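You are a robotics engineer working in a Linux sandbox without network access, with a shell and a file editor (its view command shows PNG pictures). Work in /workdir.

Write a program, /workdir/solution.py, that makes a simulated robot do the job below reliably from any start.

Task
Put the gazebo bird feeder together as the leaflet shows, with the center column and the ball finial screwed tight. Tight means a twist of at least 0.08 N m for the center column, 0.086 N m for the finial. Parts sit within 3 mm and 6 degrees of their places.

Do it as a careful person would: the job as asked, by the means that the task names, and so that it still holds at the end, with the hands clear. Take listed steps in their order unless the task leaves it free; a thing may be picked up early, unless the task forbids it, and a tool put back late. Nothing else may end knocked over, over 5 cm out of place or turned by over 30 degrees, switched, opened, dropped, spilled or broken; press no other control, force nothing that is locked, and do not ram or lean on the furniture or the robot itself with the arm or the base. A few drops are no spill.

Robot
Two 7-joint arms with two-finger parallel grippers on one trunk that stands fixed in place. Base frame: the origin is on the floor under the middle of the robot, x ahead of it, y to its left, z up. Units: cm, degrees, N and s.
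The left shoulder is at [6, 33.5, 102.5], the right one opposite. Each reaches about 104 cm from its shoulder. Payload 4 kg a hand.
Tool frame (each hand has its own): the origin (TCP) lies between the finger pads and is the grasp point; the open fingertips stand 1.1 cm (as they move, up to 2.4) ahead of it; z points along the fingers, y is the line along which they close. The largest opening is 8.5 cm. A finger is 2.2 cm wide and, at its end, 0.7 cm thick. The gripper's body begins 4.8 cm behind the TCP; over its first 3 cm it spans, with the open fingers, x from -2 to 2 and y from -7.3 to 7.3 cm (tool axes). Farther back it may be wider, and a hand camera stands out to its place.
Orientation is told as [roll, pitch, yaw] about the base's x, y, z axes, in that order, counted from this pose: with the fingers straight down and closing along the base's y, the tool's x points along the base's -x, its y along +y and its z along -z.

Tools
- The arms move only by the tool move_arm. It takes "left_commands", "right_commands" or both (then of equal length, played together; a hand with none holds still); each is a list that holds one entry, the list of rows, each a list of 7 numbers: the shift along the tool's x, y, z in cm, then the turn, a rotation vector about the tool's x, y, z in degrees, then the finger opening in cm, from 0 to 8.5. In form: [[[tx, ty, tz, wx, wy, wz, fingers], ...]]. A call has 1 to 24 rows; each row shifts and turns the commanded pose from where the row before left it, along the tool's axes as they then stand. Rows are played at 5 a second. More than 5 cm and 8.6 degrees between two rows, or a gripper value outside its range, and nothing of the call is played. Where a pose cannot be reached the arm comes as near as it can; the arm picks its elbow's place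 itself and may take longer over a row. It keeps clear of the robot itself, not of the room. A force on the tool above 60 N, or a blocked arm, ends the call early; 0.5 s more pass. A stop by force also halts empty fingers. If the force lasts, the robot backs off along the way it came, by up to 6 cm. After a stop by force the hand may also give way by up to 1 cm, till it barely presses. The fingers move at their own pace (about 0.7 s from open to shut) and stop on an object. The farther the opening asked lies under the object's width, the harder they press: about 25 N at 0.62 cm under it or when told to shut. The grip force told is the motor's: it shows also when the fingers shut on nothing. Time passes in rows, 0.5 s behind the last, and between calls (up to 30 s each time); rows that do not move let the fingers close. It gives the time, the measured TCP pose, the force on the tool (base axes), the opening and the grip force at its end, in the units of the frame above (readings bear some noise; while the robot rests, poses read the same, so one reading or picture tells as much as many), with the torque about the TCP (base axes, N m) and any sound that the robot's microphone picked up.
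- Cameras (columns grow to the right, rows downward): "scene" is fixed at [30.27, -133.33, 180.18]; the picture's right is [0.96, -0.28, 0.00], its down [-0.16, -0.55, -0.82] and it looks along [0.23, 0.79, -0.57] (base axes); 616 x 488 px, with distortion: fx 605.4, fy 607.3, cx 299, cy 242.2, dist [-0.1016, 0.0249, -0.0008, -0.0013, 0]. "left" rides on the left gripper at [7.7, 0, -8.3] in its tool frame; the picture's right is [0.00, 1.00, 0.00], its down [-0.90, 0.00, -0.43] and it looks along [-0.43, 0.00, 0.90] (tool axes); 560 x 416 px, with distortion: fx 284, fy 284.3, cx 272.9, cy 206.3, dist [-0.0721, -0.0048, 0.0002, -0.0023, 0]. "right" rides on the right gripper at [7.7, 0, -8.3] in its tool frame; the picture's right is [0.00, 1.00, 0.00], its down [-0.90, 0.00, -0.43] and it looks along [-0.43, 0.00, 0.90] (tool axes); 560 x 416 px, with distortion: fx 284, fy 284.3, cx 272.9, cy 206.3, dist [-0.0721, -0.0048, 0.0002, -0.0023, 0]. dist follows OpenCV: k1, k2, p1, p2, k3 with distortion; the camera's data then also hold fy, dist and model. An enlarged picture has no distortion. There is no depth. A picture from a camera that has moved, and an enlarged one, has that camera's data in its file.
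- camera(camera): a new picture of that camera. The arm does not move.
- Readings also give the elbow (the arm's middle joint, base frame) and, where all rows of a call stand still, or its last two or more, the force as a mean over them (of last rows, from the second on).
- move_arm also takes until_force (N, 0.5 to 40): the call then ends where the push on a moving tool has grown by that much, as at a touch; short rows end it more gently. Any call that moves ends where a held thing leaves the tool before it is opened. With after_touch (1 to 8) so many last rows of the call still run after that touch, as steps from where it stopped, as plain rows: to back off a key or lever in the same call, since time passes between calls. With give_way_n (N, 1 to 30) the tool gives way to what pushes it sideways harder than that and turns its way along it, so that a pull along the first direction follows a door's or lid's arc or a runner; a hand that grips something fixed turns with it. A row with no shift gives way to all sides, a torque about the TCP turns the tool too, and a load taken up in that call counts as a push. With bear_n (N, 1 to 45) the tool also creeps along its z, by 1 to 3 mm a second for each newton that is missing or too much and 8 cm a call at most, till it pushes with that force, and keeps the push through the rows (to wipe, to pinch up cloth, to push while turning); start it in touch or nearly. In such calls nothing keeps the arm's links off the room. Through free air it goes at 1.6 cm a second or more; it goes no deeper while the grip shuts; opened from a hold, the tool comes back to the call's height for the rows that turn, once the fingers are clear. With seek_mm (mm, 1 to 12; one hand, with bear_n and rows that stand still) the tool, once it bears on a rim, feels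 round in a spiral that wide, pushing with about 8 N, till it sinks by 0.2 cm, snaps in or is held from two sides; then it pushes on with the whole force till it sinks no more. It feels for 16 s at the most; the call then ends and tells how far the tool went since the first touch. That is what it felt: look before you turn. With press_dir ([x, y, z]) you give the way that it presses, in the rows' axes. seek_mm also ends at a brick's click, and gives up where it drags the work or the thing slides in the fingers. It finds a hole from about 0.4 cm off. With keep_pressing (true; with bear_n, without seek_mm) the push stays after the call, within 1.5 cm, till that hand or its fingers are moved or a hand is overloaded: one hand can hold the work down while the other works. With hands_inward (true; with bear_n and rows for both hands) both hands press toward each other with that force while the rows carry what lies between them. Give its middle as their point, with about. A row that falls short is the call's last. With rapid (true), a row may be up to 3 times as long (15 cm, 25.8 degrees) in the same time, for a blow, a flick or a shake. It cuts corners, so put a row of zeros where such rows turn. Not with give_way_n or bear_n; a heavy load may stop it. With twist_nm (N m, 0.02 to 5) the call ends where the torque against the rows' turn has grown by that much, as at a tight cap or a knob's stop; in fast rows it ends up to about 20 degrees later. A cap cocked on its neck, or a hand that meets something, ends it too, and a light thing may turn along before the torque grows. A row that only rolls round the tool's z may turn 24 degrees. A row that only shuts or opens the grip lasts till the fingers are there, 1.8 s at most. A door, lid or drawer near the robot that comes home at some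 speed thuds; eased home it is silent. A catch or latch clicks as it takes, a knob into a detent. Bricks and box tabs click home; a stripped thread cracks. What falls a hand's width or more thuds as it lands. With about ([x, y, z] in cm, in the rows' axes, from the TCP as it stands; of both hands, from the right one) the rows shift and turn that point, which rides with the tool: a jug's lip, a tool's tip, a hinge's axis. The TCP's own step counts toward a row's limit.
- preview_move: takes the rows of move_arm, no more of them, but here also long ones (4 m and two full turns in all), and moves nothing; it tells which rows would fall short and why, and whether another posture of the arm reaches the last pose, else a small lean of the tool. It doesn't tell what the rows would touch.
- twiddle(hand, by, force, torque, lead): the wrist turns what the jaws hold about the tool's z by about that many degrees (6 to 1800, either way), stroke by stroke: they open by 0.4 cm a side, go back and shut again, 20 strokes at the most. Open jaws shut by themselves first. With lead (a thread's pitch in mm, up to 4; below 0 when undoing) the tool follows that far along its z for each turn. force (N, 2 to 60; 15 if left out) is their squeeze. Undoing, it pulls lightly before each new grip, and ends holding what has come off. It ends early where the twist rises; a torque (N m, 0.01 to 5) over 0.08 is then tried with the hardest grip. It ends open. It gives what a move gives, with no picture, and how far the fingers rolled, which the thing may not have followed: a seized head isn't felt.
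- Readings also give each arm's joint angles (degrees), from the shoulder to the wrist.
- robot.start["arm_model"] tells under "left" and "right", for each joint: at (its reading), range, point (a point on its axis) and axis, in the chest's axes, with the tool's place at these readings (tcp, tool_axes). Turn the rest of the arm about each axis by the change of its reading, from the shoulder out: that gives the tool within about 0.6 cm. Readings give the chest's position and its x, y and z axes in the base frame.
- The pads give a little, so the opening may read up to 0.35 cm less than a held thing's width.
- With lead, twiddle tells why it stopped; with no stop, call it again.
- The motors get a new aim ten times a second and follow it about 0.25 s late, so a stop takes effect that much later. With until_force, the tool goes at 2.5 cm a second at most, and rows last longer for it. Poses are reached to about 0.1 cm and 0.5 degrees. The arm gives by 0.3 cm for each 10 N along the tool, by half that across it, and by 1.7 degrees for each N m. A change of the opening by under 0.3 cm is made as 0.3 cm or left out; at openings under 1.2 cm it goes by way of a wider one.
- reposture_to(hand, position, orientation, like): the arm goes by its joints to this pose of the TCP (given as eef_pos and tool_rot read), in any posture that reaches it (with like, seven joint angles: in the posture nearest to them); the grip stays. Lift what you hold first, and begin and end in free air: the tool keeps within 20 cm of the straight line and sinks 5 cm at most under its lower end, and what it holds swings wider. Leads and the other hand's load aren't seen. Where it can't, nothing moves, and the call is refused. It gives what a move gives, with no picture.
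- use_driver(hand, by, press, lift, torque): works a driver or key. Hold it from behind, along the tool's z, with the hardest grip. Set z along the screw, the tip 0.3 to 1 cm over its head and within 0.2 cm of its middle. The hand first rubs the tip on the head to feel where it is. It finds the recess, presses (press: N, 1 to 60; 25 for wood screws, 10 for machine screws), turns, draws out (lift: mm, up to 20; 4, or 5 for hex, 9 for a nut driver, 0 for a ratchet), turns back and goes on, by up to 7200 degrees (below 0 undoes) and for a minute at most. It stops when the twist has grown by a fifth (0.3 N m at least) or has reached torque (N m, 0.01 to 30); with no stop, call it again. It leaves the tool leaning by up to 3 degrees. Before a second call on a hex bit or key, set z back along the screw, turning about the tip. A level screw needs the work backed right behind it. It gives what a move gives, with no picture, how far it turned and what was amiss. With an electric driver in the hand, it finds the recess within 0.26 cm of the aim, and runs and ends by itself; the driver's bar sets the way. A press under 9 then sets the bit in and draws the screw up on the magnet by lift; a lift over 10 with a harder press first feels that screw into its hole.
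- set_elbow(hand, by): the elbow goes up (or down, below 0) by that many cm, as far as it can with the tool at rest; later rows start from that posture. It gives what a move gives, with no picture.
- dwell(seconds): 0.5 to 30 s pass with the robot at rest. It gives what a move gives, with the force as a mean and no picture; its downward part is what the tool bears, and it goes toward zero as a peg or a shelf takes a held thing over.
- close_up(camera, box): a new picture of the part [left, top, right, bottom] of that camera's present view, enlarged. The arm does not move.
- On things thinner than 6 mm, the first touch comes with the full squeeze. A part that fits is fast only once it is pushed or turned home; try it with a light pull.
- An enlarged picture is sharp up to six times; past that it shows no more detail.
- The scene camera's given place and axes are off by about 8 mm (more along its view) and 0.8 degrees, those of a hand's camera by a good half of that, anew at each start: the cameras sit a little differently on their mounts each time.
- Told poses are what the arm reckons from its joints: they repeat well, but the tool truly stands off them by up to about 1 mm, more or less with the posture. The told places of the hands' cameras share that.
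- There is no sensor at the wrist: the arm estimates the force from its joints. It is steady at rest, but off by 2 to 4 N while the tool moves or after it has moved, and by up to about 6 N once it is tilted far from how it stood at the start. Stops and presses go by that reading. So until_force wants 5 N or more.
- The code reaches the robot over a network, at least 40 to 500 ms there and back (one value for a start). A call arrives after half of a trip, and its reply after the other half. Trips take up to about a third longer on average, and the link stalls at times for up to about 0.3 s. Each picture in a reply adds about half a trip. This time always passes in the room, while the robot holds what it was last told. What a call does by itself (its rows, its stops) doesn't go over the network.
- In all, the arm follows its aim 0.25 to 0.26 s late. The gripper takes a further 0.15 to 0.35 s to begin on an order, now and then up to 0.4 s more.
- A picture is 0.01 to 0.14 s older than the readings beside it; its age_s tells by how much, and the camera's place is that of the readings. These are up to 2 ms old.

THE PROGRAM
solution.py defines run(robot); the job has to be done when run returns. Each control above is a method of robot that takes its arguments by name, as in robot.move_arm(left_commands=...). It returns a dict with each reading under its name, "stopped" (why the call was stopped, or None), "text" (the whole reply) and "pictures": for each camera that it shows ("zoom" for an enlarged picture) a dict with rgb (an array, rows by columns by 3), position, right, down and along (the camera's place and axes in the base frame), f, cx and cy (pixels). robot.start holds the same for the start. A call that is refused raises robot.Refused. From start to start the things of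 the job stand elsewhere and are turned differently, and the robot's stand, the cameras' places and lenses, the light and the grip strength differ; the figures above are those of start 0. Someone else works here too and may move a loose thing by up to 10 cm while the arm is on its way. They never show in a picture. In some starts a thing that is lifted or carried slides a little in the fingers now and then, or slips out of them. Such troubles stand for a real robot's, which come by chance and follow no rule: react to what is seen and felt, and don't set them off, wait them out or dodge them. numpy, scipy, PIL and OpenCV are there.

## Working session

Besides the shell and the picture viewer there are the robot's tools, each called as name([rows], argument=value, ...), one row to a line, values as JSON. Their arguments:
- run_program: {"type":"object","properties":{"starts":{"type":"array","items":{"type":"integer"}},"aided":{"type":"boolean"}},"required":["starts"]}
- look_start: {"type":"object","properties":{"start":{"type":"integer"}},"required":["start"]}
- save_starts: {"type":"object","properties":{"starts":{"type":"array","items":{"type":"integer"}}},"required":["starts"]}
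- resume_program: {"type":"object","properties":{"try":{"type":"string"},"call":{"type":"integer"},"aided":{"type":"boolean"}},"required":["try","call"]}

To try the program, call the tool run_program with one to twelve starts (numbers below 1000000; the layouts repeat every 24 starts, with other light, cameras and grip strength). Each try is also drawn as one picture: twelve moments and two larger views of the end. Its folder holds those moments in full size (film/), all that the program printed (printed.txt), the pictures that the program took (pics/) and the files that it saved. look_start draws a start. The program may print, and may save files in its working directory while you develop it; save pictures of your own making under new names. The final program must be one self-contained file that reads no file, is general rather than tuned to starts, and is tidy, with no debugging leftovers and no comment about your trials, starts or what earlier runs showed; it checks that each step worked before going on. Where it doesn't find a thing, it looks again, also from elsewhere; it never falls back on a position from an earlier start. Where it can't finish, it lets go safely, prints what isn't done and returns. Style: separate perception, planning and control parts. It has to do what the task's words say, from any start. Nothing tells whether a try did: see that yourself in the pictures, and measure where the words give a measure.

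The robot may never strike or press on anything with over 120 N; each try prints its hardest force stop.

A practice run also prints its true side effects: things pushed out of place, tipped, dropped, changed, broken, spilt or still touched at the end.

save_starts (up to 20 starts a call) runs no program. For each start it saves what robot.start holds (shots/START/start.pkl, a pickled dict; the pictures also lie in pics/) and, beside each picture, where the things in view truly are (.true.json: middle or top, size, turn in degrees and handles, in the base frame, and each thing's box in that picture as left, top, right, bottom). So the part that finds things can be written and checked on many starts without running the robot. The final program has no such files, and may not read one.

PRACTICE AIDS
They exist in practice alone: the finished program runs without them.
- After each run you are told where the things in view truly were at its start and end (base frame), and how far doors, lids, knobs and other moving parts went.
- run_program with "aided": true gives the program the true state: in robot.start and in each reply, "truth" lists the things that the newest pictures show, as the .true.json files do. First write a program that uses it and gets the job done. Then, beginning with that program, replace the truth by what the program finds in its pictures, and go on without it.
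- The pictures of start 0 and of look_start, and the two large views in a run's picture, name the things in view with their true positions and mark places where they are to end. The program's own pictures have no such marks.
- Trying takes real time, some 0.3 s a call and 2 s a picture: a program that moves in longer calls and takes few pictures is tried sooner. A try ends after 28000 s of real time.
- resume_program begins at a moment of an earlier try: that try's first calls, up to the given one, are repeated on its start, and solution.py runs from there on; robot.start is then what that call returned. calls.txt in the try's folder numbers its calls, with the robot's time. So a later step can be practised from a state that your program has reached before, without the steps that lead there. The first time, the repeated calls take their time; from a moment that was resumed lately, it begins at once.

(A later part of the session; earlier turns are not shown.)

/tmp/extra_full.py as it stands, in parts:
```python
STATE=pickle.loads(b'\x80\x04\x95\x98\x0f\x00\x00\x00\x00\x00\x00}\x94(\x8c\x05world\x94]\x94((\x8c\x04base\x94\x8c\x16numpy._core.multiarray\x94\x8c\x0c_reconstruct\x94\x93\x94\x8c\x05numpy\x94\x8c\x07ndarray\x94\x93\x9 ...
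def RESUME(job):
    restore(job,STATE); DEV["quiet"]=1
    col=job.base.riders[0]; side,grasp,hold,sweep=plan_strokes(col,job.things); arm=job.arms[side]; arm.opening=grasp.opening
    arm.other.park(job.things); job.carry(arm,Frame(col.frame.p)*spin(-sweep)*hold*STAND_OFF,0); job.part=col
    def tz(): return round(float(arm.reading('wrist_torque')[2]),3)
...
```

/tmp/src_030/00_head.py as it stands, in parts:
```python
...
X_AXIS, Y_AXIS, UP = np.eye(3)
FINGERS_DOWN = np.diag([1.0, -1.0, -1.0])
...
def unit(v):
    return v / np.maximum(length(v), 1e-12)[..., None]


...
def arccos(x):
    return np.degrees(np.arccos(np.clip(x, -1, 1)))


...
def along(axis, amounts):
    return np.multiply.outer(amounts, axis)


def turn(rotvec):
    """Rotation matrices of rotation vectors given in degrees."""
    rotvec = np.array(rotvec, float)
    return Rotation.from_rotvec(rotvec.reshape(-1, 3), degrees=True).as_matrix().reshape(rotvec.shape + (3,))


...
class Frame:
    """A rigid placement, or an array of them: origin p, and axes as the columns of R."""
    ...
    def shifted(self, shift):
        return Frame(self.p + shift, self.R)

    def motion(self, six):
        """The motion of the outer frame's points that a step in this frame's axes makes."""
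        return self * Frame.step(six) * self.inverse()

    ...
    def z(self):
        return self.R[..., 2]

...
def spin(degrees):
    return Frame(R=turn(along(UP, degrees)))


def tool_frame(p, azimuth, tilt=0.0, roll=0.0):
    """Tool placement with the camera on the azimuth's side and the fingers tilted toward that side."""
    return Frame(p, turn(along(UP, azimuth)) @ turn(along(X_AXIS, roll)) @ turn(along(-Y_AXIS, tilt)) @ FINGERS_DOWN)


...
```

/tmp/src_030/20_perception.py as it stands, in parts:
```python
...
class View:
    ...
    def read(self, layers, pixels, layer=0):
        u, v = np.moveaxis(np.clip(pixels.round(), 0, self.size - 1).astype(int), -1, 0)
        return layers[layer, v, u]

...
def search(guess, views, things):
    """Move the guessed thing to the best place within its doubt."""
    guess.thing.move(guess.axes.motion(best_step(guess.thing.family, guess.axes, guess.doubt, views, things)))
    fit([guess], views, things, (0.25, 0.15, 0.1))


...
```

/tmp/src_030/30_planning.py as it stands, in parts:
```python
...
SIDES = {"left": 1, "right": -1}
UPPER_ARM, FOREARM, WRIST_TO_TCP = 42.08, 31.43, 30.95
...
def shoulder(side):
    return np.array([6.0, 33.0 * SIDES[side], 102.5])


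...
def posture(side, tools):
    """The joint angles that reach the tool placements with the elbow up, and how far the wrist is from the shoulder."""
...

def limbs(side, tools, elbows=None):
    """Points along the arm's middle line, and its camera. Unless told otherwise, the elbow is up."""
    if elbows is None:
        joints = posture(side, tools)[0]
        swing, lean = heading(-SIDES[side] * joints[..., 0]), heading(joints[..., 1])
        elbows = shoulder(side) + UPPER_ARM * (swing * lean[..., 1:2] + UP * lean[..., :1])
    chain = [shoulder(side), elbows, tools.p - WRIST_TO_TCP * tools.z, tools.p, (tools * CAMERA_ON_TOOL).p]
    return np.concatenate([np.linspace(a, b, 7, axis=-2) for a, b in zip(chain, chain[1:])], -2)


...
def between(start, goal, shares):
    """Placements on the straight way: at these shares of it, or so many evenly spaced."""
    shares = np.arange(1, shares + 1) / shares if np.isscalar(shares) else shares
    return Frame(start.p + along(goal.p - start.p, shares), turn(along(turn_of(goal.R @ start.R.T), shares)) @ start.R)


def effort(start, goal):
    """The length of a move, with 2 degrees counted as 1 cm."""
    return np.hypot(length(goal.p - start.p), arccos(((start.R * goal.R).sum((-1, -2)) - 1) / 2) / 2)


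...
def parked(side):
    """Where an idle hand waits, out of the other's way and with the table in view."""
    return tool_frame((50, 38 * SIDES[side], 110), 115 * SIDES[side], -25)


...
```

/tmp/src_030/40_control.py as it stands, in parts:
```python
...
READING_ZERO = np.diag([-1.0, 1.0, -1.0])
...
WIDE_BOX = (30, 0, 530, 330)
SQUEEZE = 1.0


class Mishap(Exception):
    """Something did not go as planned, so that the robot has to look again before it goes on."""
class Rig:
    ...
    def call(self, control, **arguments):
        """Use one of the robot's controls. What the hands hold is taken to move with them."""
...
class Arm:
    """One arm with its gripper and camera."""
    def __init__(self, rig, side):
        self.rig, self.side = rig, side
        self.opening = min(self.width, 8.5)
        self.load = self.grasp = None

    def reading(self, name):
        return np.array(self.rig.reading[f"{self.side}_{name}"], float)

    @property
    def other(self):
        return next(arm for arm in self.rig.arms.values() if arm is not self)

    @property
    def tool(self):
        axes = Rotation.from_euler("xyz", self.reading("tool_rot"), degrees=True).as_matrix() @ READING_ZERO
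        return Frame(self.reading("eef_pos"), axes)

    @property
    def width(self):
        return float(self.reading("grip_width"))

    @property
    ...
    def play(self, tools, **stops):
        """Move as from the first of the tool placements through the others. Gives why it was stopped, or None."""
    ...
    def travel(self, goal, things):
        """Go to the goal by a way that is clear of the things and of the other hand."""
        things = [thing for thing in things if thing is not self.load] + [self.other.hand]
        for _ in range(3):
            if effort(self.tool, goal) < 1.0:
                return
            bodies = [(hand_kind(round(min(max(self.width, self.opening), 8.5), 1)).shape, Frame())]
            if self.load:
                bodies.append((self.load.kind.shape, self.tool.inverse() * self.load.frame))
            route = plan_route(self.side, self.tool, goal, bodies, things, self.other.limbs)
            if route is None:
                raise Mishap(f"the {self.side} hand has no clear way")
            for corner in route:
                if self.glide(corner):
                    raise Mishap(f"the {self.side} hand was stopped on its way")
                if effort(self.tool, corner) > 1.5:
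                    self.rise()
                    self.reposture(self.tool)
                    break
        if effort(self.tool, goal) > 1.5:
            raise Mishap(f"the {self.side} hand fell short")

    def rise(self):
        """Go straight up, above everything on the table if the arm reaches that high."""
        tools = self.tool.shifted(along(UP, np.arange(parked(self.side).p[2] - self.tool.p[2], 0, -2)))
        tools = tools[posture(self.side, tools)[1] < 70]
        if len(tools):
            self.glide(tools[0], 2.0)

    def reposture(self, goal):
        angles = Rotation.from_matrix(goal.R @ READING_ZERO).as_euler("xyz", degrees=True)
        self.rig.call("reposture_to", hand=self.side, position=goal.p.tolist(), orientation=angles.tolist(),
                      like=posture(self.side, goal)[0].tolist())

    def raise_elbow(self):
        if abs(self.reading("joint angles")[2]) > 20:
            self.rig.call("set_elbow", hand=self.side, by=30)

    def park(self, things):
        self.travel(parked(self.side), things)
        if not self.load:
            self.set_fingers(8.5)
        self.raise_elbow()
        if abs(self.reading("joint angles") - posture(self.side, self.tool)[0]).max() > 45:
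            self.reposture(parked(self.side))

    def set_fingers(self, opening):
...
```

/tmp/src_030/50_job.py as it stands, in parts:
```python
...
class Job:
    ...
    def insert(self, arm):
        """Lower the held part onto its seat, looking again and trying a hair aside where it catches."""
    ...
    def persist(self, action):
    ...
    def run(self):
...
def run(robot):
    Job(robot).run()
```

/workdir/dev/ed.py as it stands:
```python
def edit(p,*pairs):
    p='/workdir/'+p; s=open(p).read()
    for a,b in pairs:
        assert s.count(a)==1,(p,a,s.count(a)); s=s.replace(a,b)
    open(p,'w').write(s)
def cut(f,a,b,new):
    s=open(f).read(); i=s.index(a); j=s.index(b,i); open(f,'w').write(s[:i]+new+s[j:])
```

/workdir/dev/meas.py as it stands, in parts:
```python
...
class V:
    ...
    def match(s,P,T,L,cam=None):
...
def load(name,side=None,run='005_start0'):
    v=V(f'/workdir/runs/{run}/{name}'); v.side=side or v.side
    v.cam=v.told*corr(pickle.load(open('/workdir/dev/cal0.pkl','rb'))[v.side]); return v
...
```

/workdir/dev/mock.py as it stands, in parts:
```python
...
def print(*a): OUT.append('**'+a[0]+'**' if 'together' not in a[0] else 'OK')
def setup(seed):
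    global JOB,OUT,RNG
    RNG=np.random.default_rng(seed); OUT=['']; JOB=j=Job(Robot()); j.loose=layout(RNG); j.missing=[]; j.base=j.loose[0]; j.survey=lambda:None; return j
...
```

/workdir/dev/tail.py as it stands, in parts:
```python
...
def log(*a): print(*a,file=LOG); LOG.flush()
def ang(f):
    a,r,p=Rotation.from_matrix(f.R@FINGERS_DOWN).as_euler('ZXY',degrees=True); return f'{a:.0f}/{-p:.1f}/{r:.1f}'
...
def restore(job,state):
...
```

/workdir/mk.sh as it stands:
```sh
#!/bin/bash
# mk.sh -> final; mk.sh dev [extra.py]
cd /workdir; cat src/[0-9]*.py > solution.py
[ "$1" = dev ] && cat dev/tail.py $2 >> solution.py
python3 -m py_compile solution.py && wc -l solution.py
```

```bash
cd /workdir && cat dev/mock.py dev/mr.py; find . -name "kin0.py" | head -1 | xargs cat; for r in 030_start105 026_start76; do python3 - $r <<'E'
import re,sys
L=open(f'/workdir/runs/{sys.argv[1]}/log.txt').read().split('\n')
Q=[(l,m[2],list(map(int,m[3].split()))) for l in L for m in [re.match(r'^(\d+) +([lr]) .* q \[([^\]]*)\]',l)] if m]
i=next(i for i,q in enumerate(Q) if q[2][5]<0); s=Q[i][1]; Q=[q for q in Q if q[1]==s]; neg=[i for i,q in enumerate(Q) if q[2][5]<0]
for k in sorted({neg[0]-2,neg[0]-1,neg[0],neg[-1]-1,neg[-1],neg[-1]+1}): print(re.sub(r'F \[.*? q','q',Q[k][0])[:110])
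print()
E
done
```

```text
# kinematic mock of the whole job on random layouts: python3 dev/mock.py seed...
exec(open('/workdir/dev/common.py').read())
def layout(rng):
    dy=rng.uniform(-13,13); dx=rng.uniform(-2,3); W=[]
    for k,x,y,yaw in ((BASE,74,2,None),(RING,77,-33,None),(ROOF,78,35,None),(RAILING_RACK,57.5,-20,-90),(POST_RACK,57,23,-90),(TUBE,75,-15,None),(FINIAL,56,1,None)):
        for n in range(500):
            j=1+n/12
            f=Frame.upright((x+dx+rng.uniform(-5,5)*j*(0.6 if yaw else 1),y+dy+rng.uniform(-5,5)*j,74),rng.uniform(0,360) if yaw is None else yaw+rng.uniform(-22,22))*k.rests[0]
            t=Thing(k,f)
            if t.skin[:,0].min()>49 and t.skin[:,0].max()<98 and (not W or clearance(k.shape,f[None],skins(families(W)))[0]>2.0): break
        W.append(t)
    return W
def rd(side,f): return {side+'_eef_pos':f.p,side+'_tool_rot':Rotation.from_matrix(f.R@READING_ZERO).as_euler('xyz',degrees=True),side+'_elbow':limbs(side,f)[6],side+'_joint angles':posture(side,f)[0]}
class Robot:
    class Refused(Exception): pass
    def __init__(s):
        s.t={x:parked(x) for x in SIDES}; s.start={}; s.rows=0
        for x in SIDES: s.start.update(rd(x,s.t[x])); s.start[x+'_grip_width']=8.5
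    def move_arm(s,**k):
        side='left' if 'left_commands' in k else 'right'; rows=np.array(k[side+'_commands'][0]); s.rows+=len(rows)+4
        assert length(rows[:,:3]).max()<5 and length(rows[:,3:6]).max()<8.6 and len(rows)<=24
        for r in rows:
            n=s.t[side]*Frame.step(r[:6])
            if posture(side,n)[1]>73.3: OUT.append('(stretch)'); break
            s.t[side]=n
        a=JOB.arms[side]; w=max(rows[-1,6],a.grasp.width if a.grasp else 0)
        return {**rd(side,s.t[side]),side+'_grip_width':w,'stopped':None}
    def reposture_to(s,**k): return {'stopped':None}
    def set_elbow(s,**k): return {'stopped':None}
Arm.look=lambda *a:None
track=search=fit=lambda *a,**k:None
support=confirm=lambda *a:(1,100)
def wind(self,axis,hold,sweep,strokes):
    j=JOB; h=j.part.frame.p[2]-j.seat.p[2]
    j.base.move_to(Frame.upright(j.base.frame.p+np.r_[RNG.normal(0,.4,2),0],j.base.frame.yaw+RNG.uniform(-30,30))); j.part.move_to(j.seat)
    if OUT[-1][:2]!='sw': OUT.append(f'sw{sweep:.0f}')
    return 0
Arm.wind=wind
def wrapm(name,txt):
    f=getattr(Job,name)
    def g(self,*a): OUT.append(txt(self,*a)); return f(self,*a)
    setattr(Job,name,g)
wrapm('take',lambda s,t:f'{t.part.kind.name.split()[-1][:3]}-{t.side[0]}{t.cost:.0f}')
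wrapm('make_room',lambda s:'[ROOM]' if len(s.steps)<17 else '')
wrapm('set_aside',lambda s,*a:'[aside]')
wrapm('put_down',lambda s,*a:'[PUTDOWN]')
_print=print
def print(*a): OUT.append('**'+a[0]+'**' if 'together' not in a[0] else 'OK')
def setup(seed):
    global JOB,OUT,RNG
    RNG=np.random.default_rng(seed); OUT=['']; JOB=j=Job(Robot()); j.loose=layout(RNG); j.missing=[]; j.base=j.loose[0]; j.survey=lambda:None; return j
if __name__=='__main__':
  for seed in map(int,sys.argv[1:]):
    j=setup(seed); t0=time.time(); b=j.base.frame.p[:2].round()
    j.run(); _print(seed,b,j.base.frame.p[:2].round(),' '.join(OUT),f'{time.time()-t0:.0f}s',flush=True)
__name__='x'
exec(open('/workdir/dev/mock.py').read())
_pr=plan_route
def plan_route(side,start,goal,bodies,things,ol):
    r=_pr(side,start,goal,bodies,things,ol)
    if r is None:
        e=Frame.join([start,goal]); pts=skins(things)
        def ang(f):
            a,r,p=Rotation.from_matrix(f.R@FINGERS_DOWN).as_euler('ZXY',degrees=True); return f'{a:.0f}/{-p:.1f}/{r:.1f}'
        _print('NOWAY',side,JOB.step.kind.name,len(bodies),start.p,ang(start),goal.p,ang(goal),'strain',strain(side,e),'q',posture(side,e)[0][:,4:].round().tolist(),posture(side,e)[1],'room',[clearance(s,e*f,pts) for s,f in bodies],arm_gap(side,e,ol))
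    return r
for seed in map(int,sys.argv[1:]):
    j=setup(seed); t0=time.time(); b=j.base.frame.p[:2].round()
    j.run(); _print(seed,b,j.base.frame.p[:2].round(),' '.join(OUT),f'{time.time()-t0:.0f}s',flush=True)
import pickle, numpy as np
from lib0 import *
s=pickle.load(open('shots/0/start.pkl','rb'))
def rod(a,t):
    K=np.array([[0,-a[2],a[1]],[a[2],0,-a[0]],[-a[1],a[0],0]]); return np.eye(3)+np.sin(t)*K+(1-np.cos(t))*K@K
def fk(side,q):
    m=s['arm_model'][side]; R=np.eye(3); t=np.array(s['chest position'],float); P=[];A=[]
    for i in range(7):
        p=np.array(m['point'][i]); a=np.array(m['axis'][i]); a/=np.linalg.norm(a)
        P.append(R@p+t); A.append(R@a)
        Ri=rod(a,np.radians(q[i]-m['at'][i])); t=t+R@(p-Ri@p); R=R@Ri
    return R@np.array(m['tcp'])+t, R@np.array(m['tool_axes']).T, np.array(P), np.array(A)
def follow(side,q,p1,R1,W=np.ones(7),k=0,home=None,n=40):
    p0,Ra,_,_=fk(side,q); q=np.array(q,float); rv=Rot.from_matrix(R1@Ra.T).as_rotvec()
    for i in range(1,n+1):
        pt=p0+(p1-p0)*i/n; Rt=Rot.from_rotvec(rv*i/n).as_matrix()@Ra
        for it in range(4):
            p,R,P,A=fk(side,q); J=np.vstack([np.cross(A,p-P).T/100,A.T]); e=np.r_[(pt-p)/100,Rot.from_matrix(Rt@R.T).as_rotvec()]
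            Jp=W[:,None]*J.T@np.linalg.inv(J*W@J.T+1e-5*np.eye(6))
            q+=np.degrees(Jp@e)
            if k: q+=k*(np.eye(7)-Jp@J)@(home-q)
    return q
if __name__=='__main__':
    np.set_printoptions(precision=2,suppress=True)
    for side in ['left','right']:
        p,R,P,A=fk(side,np.zeros(7)); print(p,R,P,A,sep='\n')
    seq=[('right',[-20.3, 19.1, -57.7, 88.3, 16.2, 81.5, 141.5],[69.96, -3.0, 112.01],[-0.2, -19.6, -0.2],[24.1, 52.8, -39.8, 16.8, 45.5, 97.6, 147.2]),
    ('right',None,[76.02, -3.08, 108.05],[0.1, -35.0, -0.1],[14.9, 49.0, -44.9, 45.2, 57.9, 70.4, 131.4]),
    ('right',None,[65.91, -1.07, 99.97],[0.2, -0.2, 0.0],[27.9, 67.6, -46.4, 1.1, 46.0, 111.4, 151.3]),
    ('right',None,[54.04, -1.08, 90.08],[0.1, -0.2, -0.1],[9.8, 53.7, -53.8, 68.8, 42.0, 76.6, 119.5]),
    ('left',[-1.5, 14.3, -30.9, 89.1, 7.4, 78.7, 149.9],[42.0, 34.98, 110.01],[-0.1, -0.1, 0.0],[-41.3, 10.3, -45.7, 88.5, 7.3, 84.3, 175.4]),
    ('left',None,[54.98, 27.91, 104.91],[0.0, 0.1, 0.0],[-18.0, 31.4, -42.6, 71.7, 20.7, 84.7, 157.8]),
    ('right',[17.0, 62.8, -39.8, 40.6, 42.1, 76.6, 136.8],[58.49, -1.34, 90.74],[0.0, -30.3, 0.1],[27.7, 36.7, -20.2, 93.1, 53.6, 40.4, 99.5]),
    ('right',None,[52.44, -1.03, 84.75],[0.1, -0.2, 0.2],[16.4, 50.1, -35.3, 76.3, 30.1, 62.7, 124.6]),
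    ('right',None,[42.48, -1.08, 82.74],[0.1, -40.1, 0.0],[58.5, 37.4, -5.4, 123.1, 92.9, 38.0, 31.7]),
    ('left',[-1.5, 14.3, -30.9, 89.1, 7.4, 78.7, 149.9],[41.98, 30.07, 110.01],[-0.1, 0.0, 0.0],[-17.3, 8.0, -25.4, 88.8, 3.3, 84.0, 171.8])]
    for side,q0,p,rpy,q1 in seq:
        if q0 is None: q0=ql
        ql=q1
        pp,R,_,_=fk(side,q1)
        print('fk err',pp-p,'pred-obs',follow(side,q0,np.array(p),rpy2R(rpy))-q1)
273    r 7r [ 58.95 -26.97  83.66] 95/-47.0/0.1 q [ 24  57 -10  75  50  81  40] t 618.8  
274    r 14r [ 47.55 -15.5   96.94] 16/1.6/0.4 q [ 13  23 -13  93   6  63 -12] t 623.4  
275    r 22r [66.58 -6.5  87.16] -135/-46.7/0.3 q [-21  58 -59 102 -71 -18 -60] t 628.9  
286    r 1r [66.69 -6.51 80.72] -135/-46.9/0.0 q [  -8   55  -33  103   13  -12 -151] t 648.3  
287    r 8r [ 63.   -10.16  85.21] -135/-46.9/0.0 q [ -16   48  -38  111   13  -10 -151] t 650.7  
290    r 12r [ 60.37 -42.05  85.71] -84/-39.8/-0.4 q [-50  77 -74  59  31  85 -86] t 655.8  

605    r 8r [ 67.99 -24.4   80.82] 90/60.3/-0.2 q [-23  73 -15  57 -44  77 126] t 1678.1  
607    r 9r [ 57.95 -22.36  94.72] 84/9.1/-0.2 q [ 12  33   9  81 -15  65  86] t 1683.2  
608    r 16r [ 59.51 -18.32  85.77] 170/-51.4/8.4 q [ 80  64  72 123  52 -18  73] t 1687.3  
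615    r 1r [ 65.29 -16.32  78.53] 179/-43.0/-0.1 q [ 43  50  28 113  -2 -18 149] t 1701.5  
616    r 7r [ 65.26 -16.35  82.02] 179/-43.1/-0.1 q [ 44  46  29 113   0 -14 150] t 1703.8  
617    r 14r [ 54.22   0.06 101.69] 97/3.8/0.2 q [ 53  43  47  58 -34  90  82] t 1707.8  
```

```bash
cd /workdir && cat > dev/legs.py <<'E'
# record the arm-level moves of mock jobs: python3 dev/legs.py seeds -> /tmp/legs_SEED.pkl
__name__='x'
exec(open('/workdir/dev/mock.py').read())
REC=[]; depth=[0]
_g,_t,_re,_pk=Arm.glide,Arm.travel,Arm.raise_elbow,Arm.park
def glide(self,goal,*a,**k):
    s=self.tool; REC.append((self.side,'travel' if depth[0] else 'glide',np.array(s.p),np.array(s.R),np.array(goal.p),np.array(goal.R))); return _g(self,goal,*a,**k)
def travel(self,*a):
    depth[0]+=1
    try: return _t(self,*a)
    finally: depth[0]-=1
def re_(self): REC.append((self.side,'elbow'))
Arm.glide,Arm.travel,Arm.raise_elbow=glide,travel,re_
for seed in map(int,sys.argv[1:]):
    REC.clear(); j=setup(seed); j.run(); pickle.dump(REC,open(f'/tmp/legs_{seed}.pkl','wb'))
E
(python3 dev/legs.py $(seq 0 11) & python3 dev/legs.py $(seq 12 23); wait) 2>&1 | tail -5; ls /tmp/legs_* | wc -l; head -12 dev/common.py
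```

```text
24
import os; os.environ['OMP_NUM_THREADS']='1'; os.environ['OPENBLAS_NUM_THREADS']='1'
import glob,pickle,time,sys
for fn in sorted(glob.glob('/workdir/src/[0-8]*.py')): exec(compile(open(fn).read(),fn,'exec'))
from PIL import Image
np.set_printoptions(precision=2,suppress=True,linewidth=200)
def hands_of(r):
    return [Thing(hand_kind(round(min(8.5,r[s+'_grip_width']),1)),Frame(r[s+'_eef_pos'],Rotation.from_euler('xyz',r[s+'_tool_rot'],degrees=True).as_matrix()@np.diag([-1.,1,-1]))) for s in('left','right')]
def overlay(views,members,things,out='/workdir/m1.png',cols=3,scale=1):
    ims=[]
    for v in views:
        P,T=v.edges_of(members,things); im=cv2.resize(np.clip(v.rgb,0,255).astype(np.uint8),None,fx=scale,fy=scale,interpolation=cv2.INTER_CUBIC)
        if len(P):
```

```bash
cd /workdir && cat > dev/t_ik.py <<'E'
exec(open('/workdir/dev/common.py').read())
from multiprocessing import Pool
S=pickle.load(open('/workdir/shots/0/start.pkl','rb')); M={}
for side in SIDES:
    m=S['arm_model'][side]; A=unit(np.array(m['axis'])); K=np.array([[[0,-a[2],a[1]],[a[2],0,-a[0]],[-a[1],a[0],0]] for a in A])
    M[side]=(np.array(m['point']),A,K,K@K,np.array(m['at']),np.array(m['tcp']),np.array(m['tool_axes']).T)
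def fk(side,q):
    P0,A0,K,K2,at,tcp,ax=M[side]; a=np.radians(q-at)[:,None,None]; Rs=np.eye(3)+np.sin(a)*K+(1-np.cos(a))*K2
    R=np.eye(3); t=np.array(S['chest position'],float); P=[];A=[]
    for p,a,Ri in zip(P0,A0,Rs): P.append(R@p+t); A.append(R@a); t=t+R@(p-Ri@p); R=R@Ri
    p=R@tcp+t; P=np.array(P); A=np.array(A)
    return p,R@ax,np.vstack([np.cross(A,p-P).T/100,A.T])
def solve(side,q,f,n=2):
    for _ in range(n):
        p,R,J=fk(side,q); D=f.R@R.T; e=np.r_[(f.p-p)/100,(D[2,1]-D[1,2])/2,(D[0,2]-D[2,0])/2,(D[1,0]-D[0,1])/2]
        q=q+np.degrees(J.T@np.linalg.solve(J@J.T+1e-5*np.eye(6),e))
    return q
class A:
    def __init__(s,side): s.side=side; s.q=solve(side,posture(side,parked(side))[0],parked(side),6); s.f=parked(side); s.lo=99; s.hi=0; s.calls=0; s.el=0
    def glide(s,g):
        s.calls+=1
        for f in between(s.f,g,int(effort(s.f,g)/2)+1):
            s.q=solve(s.side,s.q,f); s.lo=min(s.lo,s.q[5]); s.hi=max(s.hi,abs(s.q[4]),abs(s.q[6]))
        s.f=g
    def elbow(s,th=20):
        if abs(s.q[2])>th:
            s.el+=1
            for _ in range(60):
                if abs(s.q[2])<13: break
                n=np.linalg.svd(fk(s.side,s.q)[2])[2][-1]; s.q=solve(s.side,s.q-4*n*np.sign(n[2]*s.q[2]),s.f)
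    def reset(s): s.q=solve(s.side,posture(s.side,s.f)[0],s.f,6)
def old(a,g): a.glide(g)
def corner(a,g): a.elbow(); a.glide(g)
def fixed(n,th=20):
    def f(a,g):
        for x in between(a.f,g,int(effort(a.f,g)/n)+1): a.elbow(th); a.glide(x)
    return f
def adaptive(k,lo,th=20):
    def f(a,g):
        while effort(a.f,g)>0.01:
            a.elbow(th); lee=min(a.q[5],175-abs(a.q[4]),175-abs(a.q[6]))
            a.glide(between(a.f,g,int(effort(a.f,g)/max(k*lee,lo))+1)[0])
    return f
POL={'old':old,'corner':corner,'f40':fixed(40),'f25':fixed(25),'f15':fixed(15),'a.5':adaptive(.5,10),'a.35':adaptive(.35,8)}
def one(name):
    lo=[];hi=[];calls=el=0
    for seed in range(24):
        arms={s:A(s) for s in SIDES}
        for r in pickle.load(open(f'/tmp/legs_{seed}.pkl','rb')):
            a=arms[r[0]]
            if r[1]=='elbow': a.elbow(); continue
            a.lo,a.hi=99,0; g=Frame(r[4],r[5]); (POL[name] if r[1]=='travel' else old)(a,g)
            if r[1]=='travel' or a.lo<0: lo.append(a.lo); hi.append(a.hi)
            if a.lo<0 or a.hi>175: a.reset()
        calls+=sum(a.calls for a in arms.values()); el+=sum(a.el for a in arms.values())
    lo=np.array(lo);hi=np.array(hi)
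    return f'{name}: j6<0 {(lo<0).sum()} <5 {(lo<5).sum()} <10 {(lo<10).sum()} <15 {(lo<15).sum()} | >175 {(hi>175).sum()} >165 {(hi>165).sum()} | glides {calls/24:.0f} elbows {el/24:.0f}'
with Pool(2) as p:
    for r in p.imap(one,sys.argv[1:] or POL): print(r,flush=True)
E
time python3 dev/t_ik.py
```

```text
old: j6<0 1 <5 1 <10 4 <15 12 | >175 0 >165 0 | glides 303 elbows 21
corner: j6<0 2 <5 2 <10 4 <15 9 | >175 0 >165 0 | glides 303 elbows 28
f40: j6<0 2 <5 2 <10 4 <15 8 | >175 0 >165 0 | glides 351 elbows 36
f25: j6<0 2 <5 2 <10 5 <15 6 | >175 0 >165 0 | glides 403 elbows 41
f15: j6<0 2 <5 2 <10 5 <15 7 | >175 0 >165 0 | glides 500 elbows 44
a.5: j6<0 2 <5 2 <10 4 <15 5 | >175 0 >165 0 | glides 390 elbows 42
a.35: j6<0 1 <5 1 <10 3 <15 5 | >175 0 >165 0 | glides 449 elbows 43
real	0m56.114s
user	1m36.685s
sys	0m0.123s
```

```bash
cd /workdir && cat dev/st.py && cat > dev/x_flip.py <<'E'
def RESUME(job):
    a=job.arms['left']; a.opening=0.0
    def bent(b):
        t=parked('left'); w=t.p-WRIST_TO_TCP*t.z; f=unit(w-limbs('left',t)[6])
        return Frame(w).motion(np.r_[0,0,0,unit(np.cross(t.z,f))*(arccos(t.z@f)-b)])*t
    for b in (70,55,40,25,10):
        try: a.reposture(bent(b)); print('direct ok',b,a.reading('joint angles'),a.tool.p,a.width); break
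        except Mishap as m: DEV[('m',len(job.steps))]=0; print('direct refused',b,bent(b).p,ang(bent(b)))
    else:
        for b in (55,40,25,10):
            a.glide(bent(b)); a.raise_elbow(); print(b,a.reading('joint angles'))
            try: a.reposture(bent(b)); print('in place ok',b,a.reading('joint angles')); break
            except Mishap as m: DEV[('m',len(job.steps))]=0; print('in place refused',b)
    a.glide(parked('left')); print(a.reading('joint angles'),a.width)
E
./mk.sh dev dev/x_flip.py
```

```text
# st.py state.pkl extra.py : dev build with a saved job state
import sys,subprocess,pickle
open('/tmp/extra_full.py','w').write('STATE=pickle.loads(%r)\n'%open(sys.argv[1],'rb').read()+(open(sys.argv[2]).read() if len(sys.argv)>2 else 'def RESUME(job):\n    restore(job,STATE); job.assemble()\n'))
subprocess.run(['/workdir/mk.sh','dev','/tmp/extra_full.py'])
2107 solution.py
```

resume_program(try="030_start103", call=225, aided=true)

```text
start 103: the program ran to its end; ended at 576 s after 18 calls; force stops 0; side effects: feeder rail1 is still touched; picture: runs/031_start103/film.png
truly, at the start (base frame, cm): feeder base middle [72.6, 7.0, 75.3], turned 86.0 degrees; gazebo post middle [59.0, 32.8, 80.0], turned -90.0 degrees; gazebo post middle [59.0, 28.4, 80.0], turned -90.0 degrees; gazebo post middle [58.9, 24.0, 80.0], turned -90.0 degrees; shingle roof middle [88.5, 39.7, 78.7], turned 111.0 degrees; gazebo post middle [63.2, 32.8, 80.0], turned -90.0 degrees; gazebo post middle [63.2, 28.4, 80.0], turned -90.0 degrees; gazebo post middle [63.1, 24.0, 80.0], turned -90.0 degrees; eave ring middle [78.8, -29.2, 74.7], turned -163.0 degrees; seed tube middle [73.9, -13.6, 78.8], turned 52.0 degrees; gazebo railing middle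 [57.1, -12.3, 77.3], turned -79.0 degrees; gazebo railing middle [58.3, -18.4, 77.3], turned -79.0 degrees; gazebo railing middle [59.5, -24.5, 77.3], turned -79.0 degrees; gazebo railing middle [61.4, -11.5, 77.3], turned -79.0 degrees; gazebo railing middle [62.6, -17.6, 77.3], turned -79.0 degrees; gazebo railing middle [63.8, -23.7, 77.3], turned -79.0 degrees
truly, at the end (base frame, cm): feeder base middle [67.0, 6.2, 75.3], turned -97.0 degrees; gazebo post middle [59.0, 32.8, 80.0], turned -90.0 degrees; gazebo post middle [59.0, 28.4, 80.0], turned -90.0 degrees; gazebo post middle [58.9, 24.0, 80.0], turned -90.0 degrees; shingle roof middle [88.5, 39.7, 78.7], turned 111.0 degrees; gazebo post middle [63.2, 32.8, 80.0], turned -90.0 degrees; gazebo post middle [63.2, 28.4, 80.0], turned -90.0 degrees; gazebo post middle [63.1, 24.0, 80.0], turned -90.0 degrees; eave ring middle [78.8, -29.2, 74.7], turned -163.0 degrees; seed tube middle [67.0, 6.2, 80.0], turned 59.0 degrees; gazebo railing middle [50.4, 37.1, 106.5], turned -65.0 degrees; gazebo railing middle [58.3, -18.4, 77.3], turned -79.0 degrees; gazebo railing middle [59.5, -24.5, 77.3], turned -79.0 degrees; gazebo railing middle [70.8, 11.2, 77.9], turned -38.0 degrees; gazebo railing middle [62.6, -17.6, 77.3], turned -79.0 degrees; gazebo railing middle [63.8, -23.7, 77.3], turned -79.0 degrees
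direct refused 70 [ 55.15  40.95 110.4 ] 120/-24.9/-10.0
direct refused 55 [ 61.48  45.47 112.57] 126/-26.1/-23.5
direct refused 40 [ 66.66  50.29 116.48] 134/-29.5/-36.8
direct refused 25 [ 70.33  55.07 121.86] 146/-36.4/-49.4
direct refused 10 [ 72.23  59.51 128.34] 164/-50.5/-60.4
55 [ -60.5   23.2  -55.1   83.  -175.5  -51.3   70.3]
in place refused 55
40 [ -56.4   21.3  -47.4   82.7 -174.1  -37.7   69.9]
in place refused 40
25 [ -54.8   20.5  -45.1   83.  -161.   -24.1   58. ]
in place refused 25
10 [ -46.5   17.9  -31.8   83.3 -145.9  -10.7   40.7]
in place refused 10
[ -69.3   41.5  -90.7   82.8 -156.8  -79.4   49.6] 0.88
```

```bash
cd /workdir && for r in 020_start1 020_start5; do n=$(grep -n "MISHAP reposture" runs/$r/log.txt | head -1 | cut -d: -f1); sed -n "$((n-2)),$((n))p" runs/$r/log.txt | cut -c1-140; done; cat > dev/x_flip.py <<'E'
def RESUME(job):
    a=job.arms['left']; a.opening=0.0
    def bent(b):
        t=a.tool; w=t.p-WRIST_TO_TCP*t.z; f=unit(w-a.reading('elbow'))
        return Frame(w).motion(np.r_[0,0,0,unit(np.cross(t.z,f))*(arccos(t.z@f)-b)])*t
    def rp(name,goal,**k):
        angles=Rotation.from_matrix(goal.R@READING_ZERO).as_euler('xyz',degrees=True)
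        try: a.rig.call('reposture_to',hand='left',position=goal.p.tolist(),orientation=angles.tolist(),**k); print(name,'ok',a.reading('joint angles')); return True
        except Mishap as m: DEV[('m',len(job.steps))]=0; print(name,m)
    rp('nolike',a.tool.shifted(UP*2))
    rp('same',a.tool.shifted(UP*-2),like=a.reading('joint angles').tolist())
    rp('up-flipped',a.tool,like=[-45,18,-45,83,175,-80,80])
    a.glide(bent(30)); print(a.reading('joint angles'))
    a.glide(bent(-30)); print(a.reading('joint angles'),a.tool.p)
    rp('there',a.tool,like=posture('left',a.tool)[0].tolist())
    if not rp('park',parked('left'),like=posture('left',parked('left'))[0].tolist()):
        a.travel(parked('left'),[]); print('travel',a.reading('joint angles'))
        rp('park',parked('left'),like=posture('left',parked('left'))[0].tolist())
E
./mk.sh dev dev/x_flip.py
```

```text
308    l 19r [ 42.    17.15 123.12] -16/18.0/0.4 F [ 2. -1. -1.] Tz -0.09 g 8.47 0 q [ 12   0 -14  76   3  87 -10] t 779.4  
309    l 24r [ 37.93  10.54 115.52] -69/2.5/27.4 F [ 1. -1.  1.] Tz -0.11 g 8.47 0 q [ 27   2 -29  91  28  79  10] t 782.0  [('left hand out
!!! MISHAP reposture_to was refused: it found no way there; nothing moved | call 309
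260    r reposture_to [ 22.36  -7.93 110.18] 4/13.8/-0.4 F [ 2. -1. -1.] Tz -0.03 g 8.53 0 q [ 65  -7  -4 104  12  77 -67] t 598.8  
261    r 10r [ 22.28  -7.78 110.26] 7/13.1/-0.6 F [ 1. -1. -0.] Tz -0.07 g 8.53 0 q [ 65  -6  -3 104  12  78 -64] t 600.0  [('right hand out
!!! MISHAP reposture_to was refused: it found no way there; nothing moved | call 261
2111 solution.py
```

resume_program(try="030_start103", call=225, aided=true)

```text
start 103: the program ran to its end; ended at 576 s after 7 calls; force stops 0; side effects: feeder rail1 is still touched; picture: runs/032_start103/film.png
truly, at the start (base frame, cm): feeder base middle [72.6, 7.0, 75.3], turned 86.0 degrees; gazebo post middle [59.0, 32.8, 80.0], turned -90.0 degrees; gazebo post middle [59.0, 28.4, 80.0], turned -90.0 degrees; gazebo post middle [58.9, 24.0, 80.0], turned -90.0 degrees; shingle roof middle [88.5, 39.7, 78.7], turned 111.0 degrees; gazebo post middle [63.2, 32.8, 80.0], turned -90.0 degrees; gazebo post middle [63.2, 28.4, 80.0], turned -90.0 degrees; gazebo post middle [63.1, 24.0, 80.0], turned -90.0 degrees; eave ring middle [78.8, -29.2, 74.7], turned -163.0 degrees; seed tube middle [73.9, -13.6, 78.8], turned 52.0 degrees; gazebo railing middle [57.1, -12.3, 77.3], turned -79.0 degrees; gazebo railing middle [58.3, -18.4, 77.3], turned -79.0 degrees; gazebo railing middle [59.5, -24.5, 77.3], turned -79.0 degrees; gazebo railing middle [61.4, -11.5, 77.3], turned -79.0 degrees; gazebo railing middle [62.6, -17.6, 77.3], turned -79.0 degrees; gazebo railing middle [63.8, -23.7, 77.3], turned -79.0 degrees
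truly, at the end (base frame, cm): feeder base middle [67.0, 6.2, 75.3], turned -97.0 degrees; gazebo post middle [59.0, 32.8, 80.0], turned -90.0 degrees; gazebo post middle [59.0, 28.4, 80.0], turned -90.0 degrees; gazebo post middle [58.9, 24.0, 80.0], turned -90.0 degrees; shingle roof middle [88.5, 39.7, 78.7], turned 111.0 degrees; gazebo post middle [63.2, 32.8, 80.0], turned -90.0 degrees; gazebo post middle [63.2, 28.4, 80.0], turned -90.0 degrees; gazebo post middle [63.1, 24.0, 80.0], turned -90.0 degrees; eave ring middle [78.8, -29.2, 74.7], turned -163.0 degrees; seed tube middle [67.0, 6.2, 80.0], turned 59.0 degrees; gazebo railing middle [50.4, 37.0, 106.5], turned -65.0 degrees; gazebo railing middle [58.3, -18.4, 77.3], turned -79.0 degrees; gazebo railing middle [59.5, -24.5, 77.3], turned -79.0 degrees; gazebo railing middle [70.8, 11.2, 77.9], turned -38.0 degrees; gazebo railing middle [62.6, -17.6, 77.3], turned -79.0 degrees; gazebo railing middle [63.8, -23.7, 77.3], turned -79.0 degrees
nolike ok [ -67.5   32.4  -77.2   79.1 -170.2  -80.    60.7]
same ok [ -68.4   34.9  -80.    82.4 -166.9  -77.2   58.6]
up-flipped reposture_to was refused: it found no way there; nothing moved
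[ -68.9   42.8  -92.    82.2 -143.5  -33.9   41.1]
[ -68.2   46.3  -96.8   82.4 -143.    28.2   45.4] [ 68.28  43.55 156.95]
there ok [ -23.9   15.3   -0.2   83.9 -144.7   59.2  -12.8]
park ok [-22.2  15.1   2.   84.2 -25.6  81.3 -86.6]
```

```bash
cd /workdir && cat > dev/t_ik2.py <<'E'
import re
exec(open('/workdir/dev/t_ik.py').read().split('def one(name)')[0])
def rows(run):
    out={}
    for m in re.finditer(r'^(\d+) +([lr]) \S+ \[([^\]]*)\] (\S+)/(\S+)/(\S+) .* q \[([^\]]*)\]',open(f'/workdir/runs/{run}/log.txt').read(),re.M):
        out[int(m[1])]=({'l':'left','r':'right'}[m[2]],tool_frame(list(map(float,m[3].split())),float(m[4]),float(m[5]),float(m[6])),np.array(m[7].split(),float))
    return out
for run,calls in (('030_start103',(205,209,210)),('030_start105',(273,274,275)),('026_start76',(605,607,608))):
    R=rows(run); side=R[calls[0]][0]
    print(run,'real',R[calls[-1]][2],'planned min',min(posture(side,between(R[a][1],R[b][1],30))[0][:,5].min() for a,b in zip(calls,calls[1:])).round())
    for name,pol in {**POL,'f25/14':fixed(25,14),'f15/14':fixed(15,14)}.items():
        a=A(side); a.f,a.q=R[calls[0]][1:]
        for c in calls[1:]: pol(a,R[c][1])
        print('  ',name,round(a.lo),end=';')
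    print()
E
python3 dev/t_ik2.py; grep -h set_elbow runs/030*/log.txt | python3 -c "
import sys,re,numpy as np
q=[abs(int(re.search(r'q \[([^\]]*)',l)[1].split()[2])) for l in sys.stdin]; print(len(q),np.percentile(q,[10,50,75,90]))"
```

```text
030_start103 real [ -14.   63.  -58.   98. -150.  -14.   40.] planned min 22.0
   old 12;   corner 12;   f40 12;   f25 12;   f15 12;   a.5 12;   a.35 12;   f25/14 12;   f15/14 12;
030_start105 real [-21.  58. -59. 102. -71. -18. -60.] planned min 23.0
   old 8;   corner 8;   f40 8;   f25 8;   f15 8;   a.5 14;   a.35 14;   f25/14 8;   f15/14 13;
026_start76 real [ 80.  64.  72. 123.  52. -18.  73.] planned min 35.0
   old -19;   corner -19;   f40 -19;   f25 14;   f15 21;   a.5 21;   a.35 18;   f25/14 12;   f15/14 22;
203 [ 9.2 24.  29.  35. ]
```

View /workdir/start0/pics/000_scene.png

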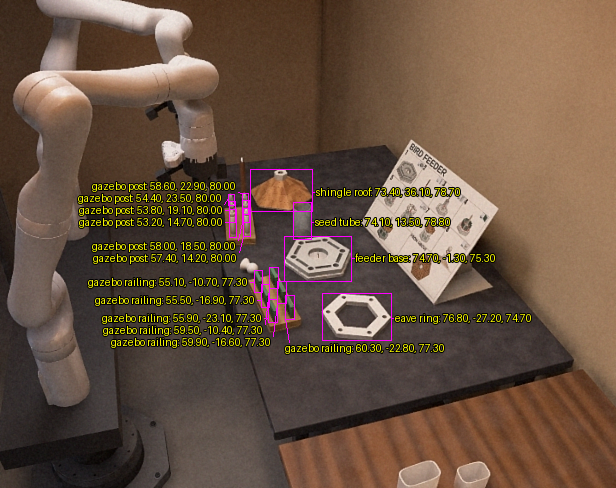

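```bash
cd /workdir && python3 - <<'E'
import sys; sys.path.insert(0,'dev')
from ed import *
edit('src/40_control.py',
('''SQUEEZE = 1.0
''','''SQUEEZE = 1.0
LONGEST_LEG = 28.0
ELBOW_SWIVEL, WRIST_BEND = 2, 5
'''),
('''    @property
    def hand(self):''','''    @property
    def joints(self):
        return self.reading("joint angles")

    @property
    def hand(self):'''),
('''            for corner in route:
                if self.glide(corner):
                    raise Mishap(f"the {self.side} hand was stopped on its way")
                if effort(self.tool, corner) > 1.5:
                    self.rise()
                    self.reposture(self.tool)
                    break
        if effort(self.tool, goal) > 1.5:
            raise Mishap(f"the {self.side} hand fell short")
''','''            if not self.follow(route):
                self.untangle()
        if effort(self.tool, goal) > 1.5:
            raise Mishap(f"the {self.side} hand fell short")

    def follow(self, route):
        """Go along the route in short legs, between which the elbow is kept up. Tells whether the hand got through."""
        for corner in route:
            for station in between(self.tool, corner, int(effort(self.tool, corner) / LONGEST_LEG) + 1):
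                self.raise_elbow(tolerance=35)
                if self.glide(station):
                    raise Mishap(f"the {self.side} hand was stopped on its way")
                if effort(self.tool, station) > 1.5:
                    return False
        return True

    def untangle(self):
        """Go up and take the posture that the plans count on. A wrist bent the wrong way is first swung through."""
        if self.joints[WRIST_BEND] > 0:
            self.rise()
            self.reposture(self.tool)
        else:
            self.swing(shoulder(self.side), UP, max(120 - self.tool.p[2], 0))
            wrist = self.tool.p - WRIST_TO_TCP * self.tool.z
            self.swing(wrist, wrist - self.reading("elbow"), 25 - self.joints[WRIST_BEND])
            self.reposture(self.tool)
            self.reposture(parked(self.side))

    def swing(self, pivot, toward, angle):
        """Swing the hand about the pivot toward that direction."""
        hinge = unit(np.cross(self.tool.p - pivot, toward))
        self.play(Frame(pivot, turn(along(hinge, np.linspace(0, angle, 25)))) * self.tool.shifted(-pivot))
'''),
('''    def raise_elbow(self):
        if abs(self.reading("joint angles")[2]) > 20:''','''    def raise_elbow(self, tolerance=20):
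        if abs(self.joints[ELBOW_SWIVEL]) > tolerance:'''),
('''        if abs(self.reading("joint angles") - posture(self.side, self.tool)[0]).max() > 45:
            self.reposture(parked(self.side))
''','''        if abs(self.joints - posture(self.side, self.tool)[0]).max() > 45:
            self.untangle()
'''))
E
cat > /tmp/x.py <<'E'
def RESUME(job):
    restore(job,STATE); job.arms['left'].untangle()
    for _ in range(2): job.persist(job.fit_part)
E
python3 dev/st.py runs/030_start103/s0221.pkl /tmp/x.py
for x in "030_start101 87" "030_start101 156" "030_start104 807"; do set -- $x; sed -n "$(($2-7)),$(($2))p" runs/$1/log.txt | sed -E 's/q \[[^]]*\]//' | cut -c1-190; echo; done
```

```text
2126 solution.py
# take left base [71.58  5.09 73.92] yaw -0.4 lean [ 0. -0.] pick -60/15.0/-0.0 place [56.11  3.08 77.49] -85/15.0/-0.0 cost 0.0 | call 35 real 226
36    r 10r [ 50.05 -38.05 110.02] -115/-24.8/0.0 F [2. 1. 2.] Tz 0.18 g 4.61 0  t 124.3  
37    r 1r [ 50.04 -38.09 110.  ] -115/-25.2/-0.2 F [2. 0. 2.] Tz 0.2 g 8.52 0  t 125.7  
38    l 24r [65.79  4.34 84.26] -60/14.9/0.3 F [-4. -0.  2.] Tz 0.1 g 6.84 0  t 131.1  
39    l set_elbow [65.77  4.32 84.28] -60/14.9/0.2 F [-1. -0.  1.] Tz -0.02 g 6.84 0  t 132.6  [('left hand out of reach, approached as far as the arm can', 'row 1')]
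40    look l 356.8
  track base [73.89  3.46 73.88] yaw 2.1 lean [0. 0.] moved [ 2.31 -1.63 -0.05] [-0.   0.   2.5] sup ['0.20/344'] ERR [-1.71  2.76 -0.12] yaw 0.1 truetilt 0
!!! MISHAP the base is not where it was | call 40

  track base [75.53  0.72 73.91] yaw 2.2 lean [ 0. -0.] moved [-0.06 -0.09 -0.01] [-0.  0.  0.] sup ['0.99/395'] ERR [-0.07  0.02 -0.09] yaw 0.2 truetilt 0
85    l 10r [78.37  6.45 79.27] -58/45.0/0.4 F [-3. -3.  0.] Tz 0.51 g 6.84 0  t 278.1  
86    l 4r [79.12  5.2  77.89] -58/45.0/-0.2 F [-3.  0.  0.] Tz 0.35 g 6.84 0  t 279.7  
87    l 2r [79.27  4.93 77.49] -58/45.1/-0.2 F [-3. -0.  2.] Tz 0.3 g 6.84 1  t 280.8  
88    l 1r [79.42  4.86 77.91] -57/45.3/-0.3 F [-1. -3.  4.] Tz 0.46 g 5.52 27  t 282.1  
89    l 5r [79.33  5.03 77.96] -58/44.9/-0.4 F [-1. -0. -1.] Tz 0.23 g 5.52 32  t 284.3  
90    l 15r [66.68  6.82 78.84] -83/45.4/0.6 F [-1.  1.  1.] Tz 0.06 g 4.63 0  t 288.4 stopped in row 15 (left hand): the held thing left the tool 
!!! MISHAP the base slipped out of the fingers | call 90

548    l 16r [72.58 49.08 90.67] 15/14.9/0.3 F [ 0.  2. -1.] Tz 0.05 g 5.44 0  t 1020.7  
549    look l 453.0
  track roof [74.82 49.45 74.1 ] yaw 14.9 lean [-0. -0.] moved [ 0.07 -0.09  0.07] [-0.   0.  -0.3] sup ['0.98/286'] ERR [-0.08 -0.05  0.1 ] yaw -0.1 truetilt 0
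550    l 9r [73.92 49.22 86.45] 15/15.0/-0.2 F [-1. -0.  0.] Tz 0.16 g 5.44 0  t 1023.4  
551    l 4r [74.37 49.3  84.61] 15/14.9/0.1 F [-2.  0.  1.] Tz 0.23 g 5.44 0  t 1024.8  
552    l 2r [74.47 49.4  84.04] 15/14.9/0.1 F [-1.  1.  2.] Tz 0.1 g 5.44 0  t 1025.8  
553    l 1r [74.47 49.4  84.03] 15/14.9/0.1 F [-1.  1.  1.] Tz 0.1 g 2.86 0  t 1027.0  
!!! MISHAP the fingers did not close on the roof | call 553
```

resume_program(try="030_start103", call=221, aided=true)

```text
start 103: the program ran to its end; ended at 556 s after 3 calls; force stops 0; side effects: feeder rail1 is still touched; picture: runs/033_start103/film.png
truly, at the start (base frame, cm): feeder base middle [72.6, 7.0, 75.3], turned 86.0 degrees; gazebo post middle [59.0, 32.8, 80.0], turned -90.0 degrees; gazebo post middle [59.0, 28.4, 80.0], turned -90.0 degrees; gazebo post middle [58.9, 24.0, 80.0], turned -90.0 degrees; shingle roof middle [88.5, 39.7, 78.7], turned 111.0 degrees; gazebo post middle [63.2, 32.8, 80.0], turned -90.0 degrees; gazebo post middle [63.2, 28.4, 80.0], turned -90.0 degrees; gazebo post middle [63.1, 24.0, 80.0], turned -90.0 degrees; eave ring middle [78.8, -29.2, 74.7], turned -163.0 degrees; seed tube middle [73.9, -13.6, 78.8], turned 52.0 degrees; gazebo railing middle [57.1, -12.3, 77.3], turned -79.0 degrees; gazebo railing middle [58.3, -18.4, 77.3], turned -79.0 degrees; gazebo railing middle [59.5, -24.5, 77.3], turned -79.0 degrees; gazebo railing middle [61.4, -11.5, 77.3], turned -79.0 degrees; gazebo railing middle [62.6, -17.6, 77.3], turned -79.0 degrees; gazebo railing middle [63.8, -23.7, 77.3], turned -79.0 degrees
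truly, at the end (base frame, cm): feeder base middle [67.0, 6.2, 75.3], turned -97.0 degrees; gazebo post middle [59.0, 32.8, 80.0], turned -90.0 degrees; gazebo post middle [59.0, 28.4, 80.0], turned -90.0 degrees; gazebo post middle [58.9, 24.0, 80.0], turned -90.0 degrees; shingle roof middle [88.5, 39.7, 78.7], turned 111.0 degrees; gazebo post middle [63.2, 32.8, 80.0], turned -90.0 degrees; gazebo post middle [63.2, 28.4, 80.0], turned -90.0 degrees; gazebo post middle [63.1, 24.0, 80.0], turned -90.0 degrees; eave ring middle [78.8, -29.2, 74.7], turned -163.0 degrees; seed tube middle [67.0, 6.2, 80.0], turned 59.0 degrees; gazebo railing middle [27.1, -19.9, 160.4], turned -75.0 degrees; gazebo railing middle [58.3, -18.4, 77.3], turned -79.0 degrees; gazebo railing middle [59.5, -24.5, 77.3], turned -79.0 degrees; gazebo railing middle [70.8, 11.2, 77.9], turned -38.0 degrees; gazebo railing middle [62.6, -17.6, 77.3], turned -79.0 degrees; gazebo railing middle [63.8, -23.7, 77.3], turned -79.0 degrees
^^^
                  like=posture(self.side, goal)[0].tolist())
                  ^^^^^^^^^^^^^^^^^^^^^^^^^^^^^^^^^^^^^^^^^^
  File "solution.py", line 2046, in call
    r=_call(self,control,**k); DEV['n']+=1
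  File "solution.py", line 1394, in call
    raise Mishap(f"{control} was refused: {refusal}") from refusal
<run_path>.Mishap: reposture_to was refused: it found no way there; nothing moved
```

```bash
cd /workdir; head -4 runs/033_start103/log.txt | cut -c1-230
```

```text
1    l 24r [ 57.55  12.65 120.04] -64/9.7/43.9 F [ 1. -1. -1.] Tz 0.1 g 0.88 35 q [  -7   44 -103   81  -88 -107  176] t 549.3  
2    l 24r [ 28.56 -17.23 158.21] -74/134.7/41.8 F [ 1. -1.  1.] Tz -0.04 g 0.88 34 q [   0   57 -120   81  -46    7  151] t 555.0  
!!! MISHAP reposture_to was refused: it found no way there; nothing moved | call 2
Traceback (most recent call last):
```

```bash
cd /workdir && python3 - <<'E'
import sys; sys.path.insert(0,'dev')
from ed import *
edit('src/30_planning.py',
('''def limbs(side, tools, elbows=None):''','''def reached_by(side, joints):
    """The tool placement at these joint angles."""
    frame = Frame(shoulder(side))
    twists, bends = SIDES[side] * joints[::2] * (-1, 1, 1, 1), joints[1::2]
    for twist, bend, link in zip(twists, bends, (UPPER_ARM, FOREARM, WRIST_TO_TCP)):
        frame = frame * spin(twist) * Frame(R=turn(Y_AXIS * bend)) * Frame(UP * link)
    return frame * spin(twists[3] + 180)


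def limbs(side, tools, elbows=None):'''))
exec(open('dev/common.py').read())
for s,q in (('left',[1,71,-86,82,-90,-105,175]),('right',[-21,58,-59,102,-71,-18,-60])):
    f=reached_by(s,np.array(q,float)); print(f.p,Rotation.from_matrix(f.R@FINGERS_DOWN).as_euler('ZXY',degrees=True), effort(reached_by(s,posture(s,parked(s))[0]),parked(s)))
E
cat > /tmp/x.py <<'E'
def RESUME(job):
    restore(job,STATE); a=job.arms['left']
    a.swing(shoulder('left'),UP,max(120-a.tool.p[2],0))
    for q in np.linspace(a.joints,posture('left',parked('left'))[0],7)[1:]:
        g=reached_by('left',q); angles=Rotation.from_matrix(g.R@READING_ZERO).as_euler('xyz',degrees=True)
        try: a.rig.call('reposture_to',hand='left',position=g.p.tolist(),orientation=angles.tolist(),like=q.tolist()); print('ok',q.round(),a.joints.round(),a.tool.p.round())
        except Mishap as m: DEV[('m',len(job.steps))]=0; print('refused',q.round()); a.glide(g); print(a.joints.round())
E
python3 dev/st.py runs/030_start103/s0221.pkl /tmp/x.py
```

```text
[58.73 11.03 87.53] [-77.41  20.69  14.46] 6.037091348628668e-07
[67.7  -6.41 86.85] [-135.18    0.73   47.11] 6.037091348628668e-07
2139 solution.py
```

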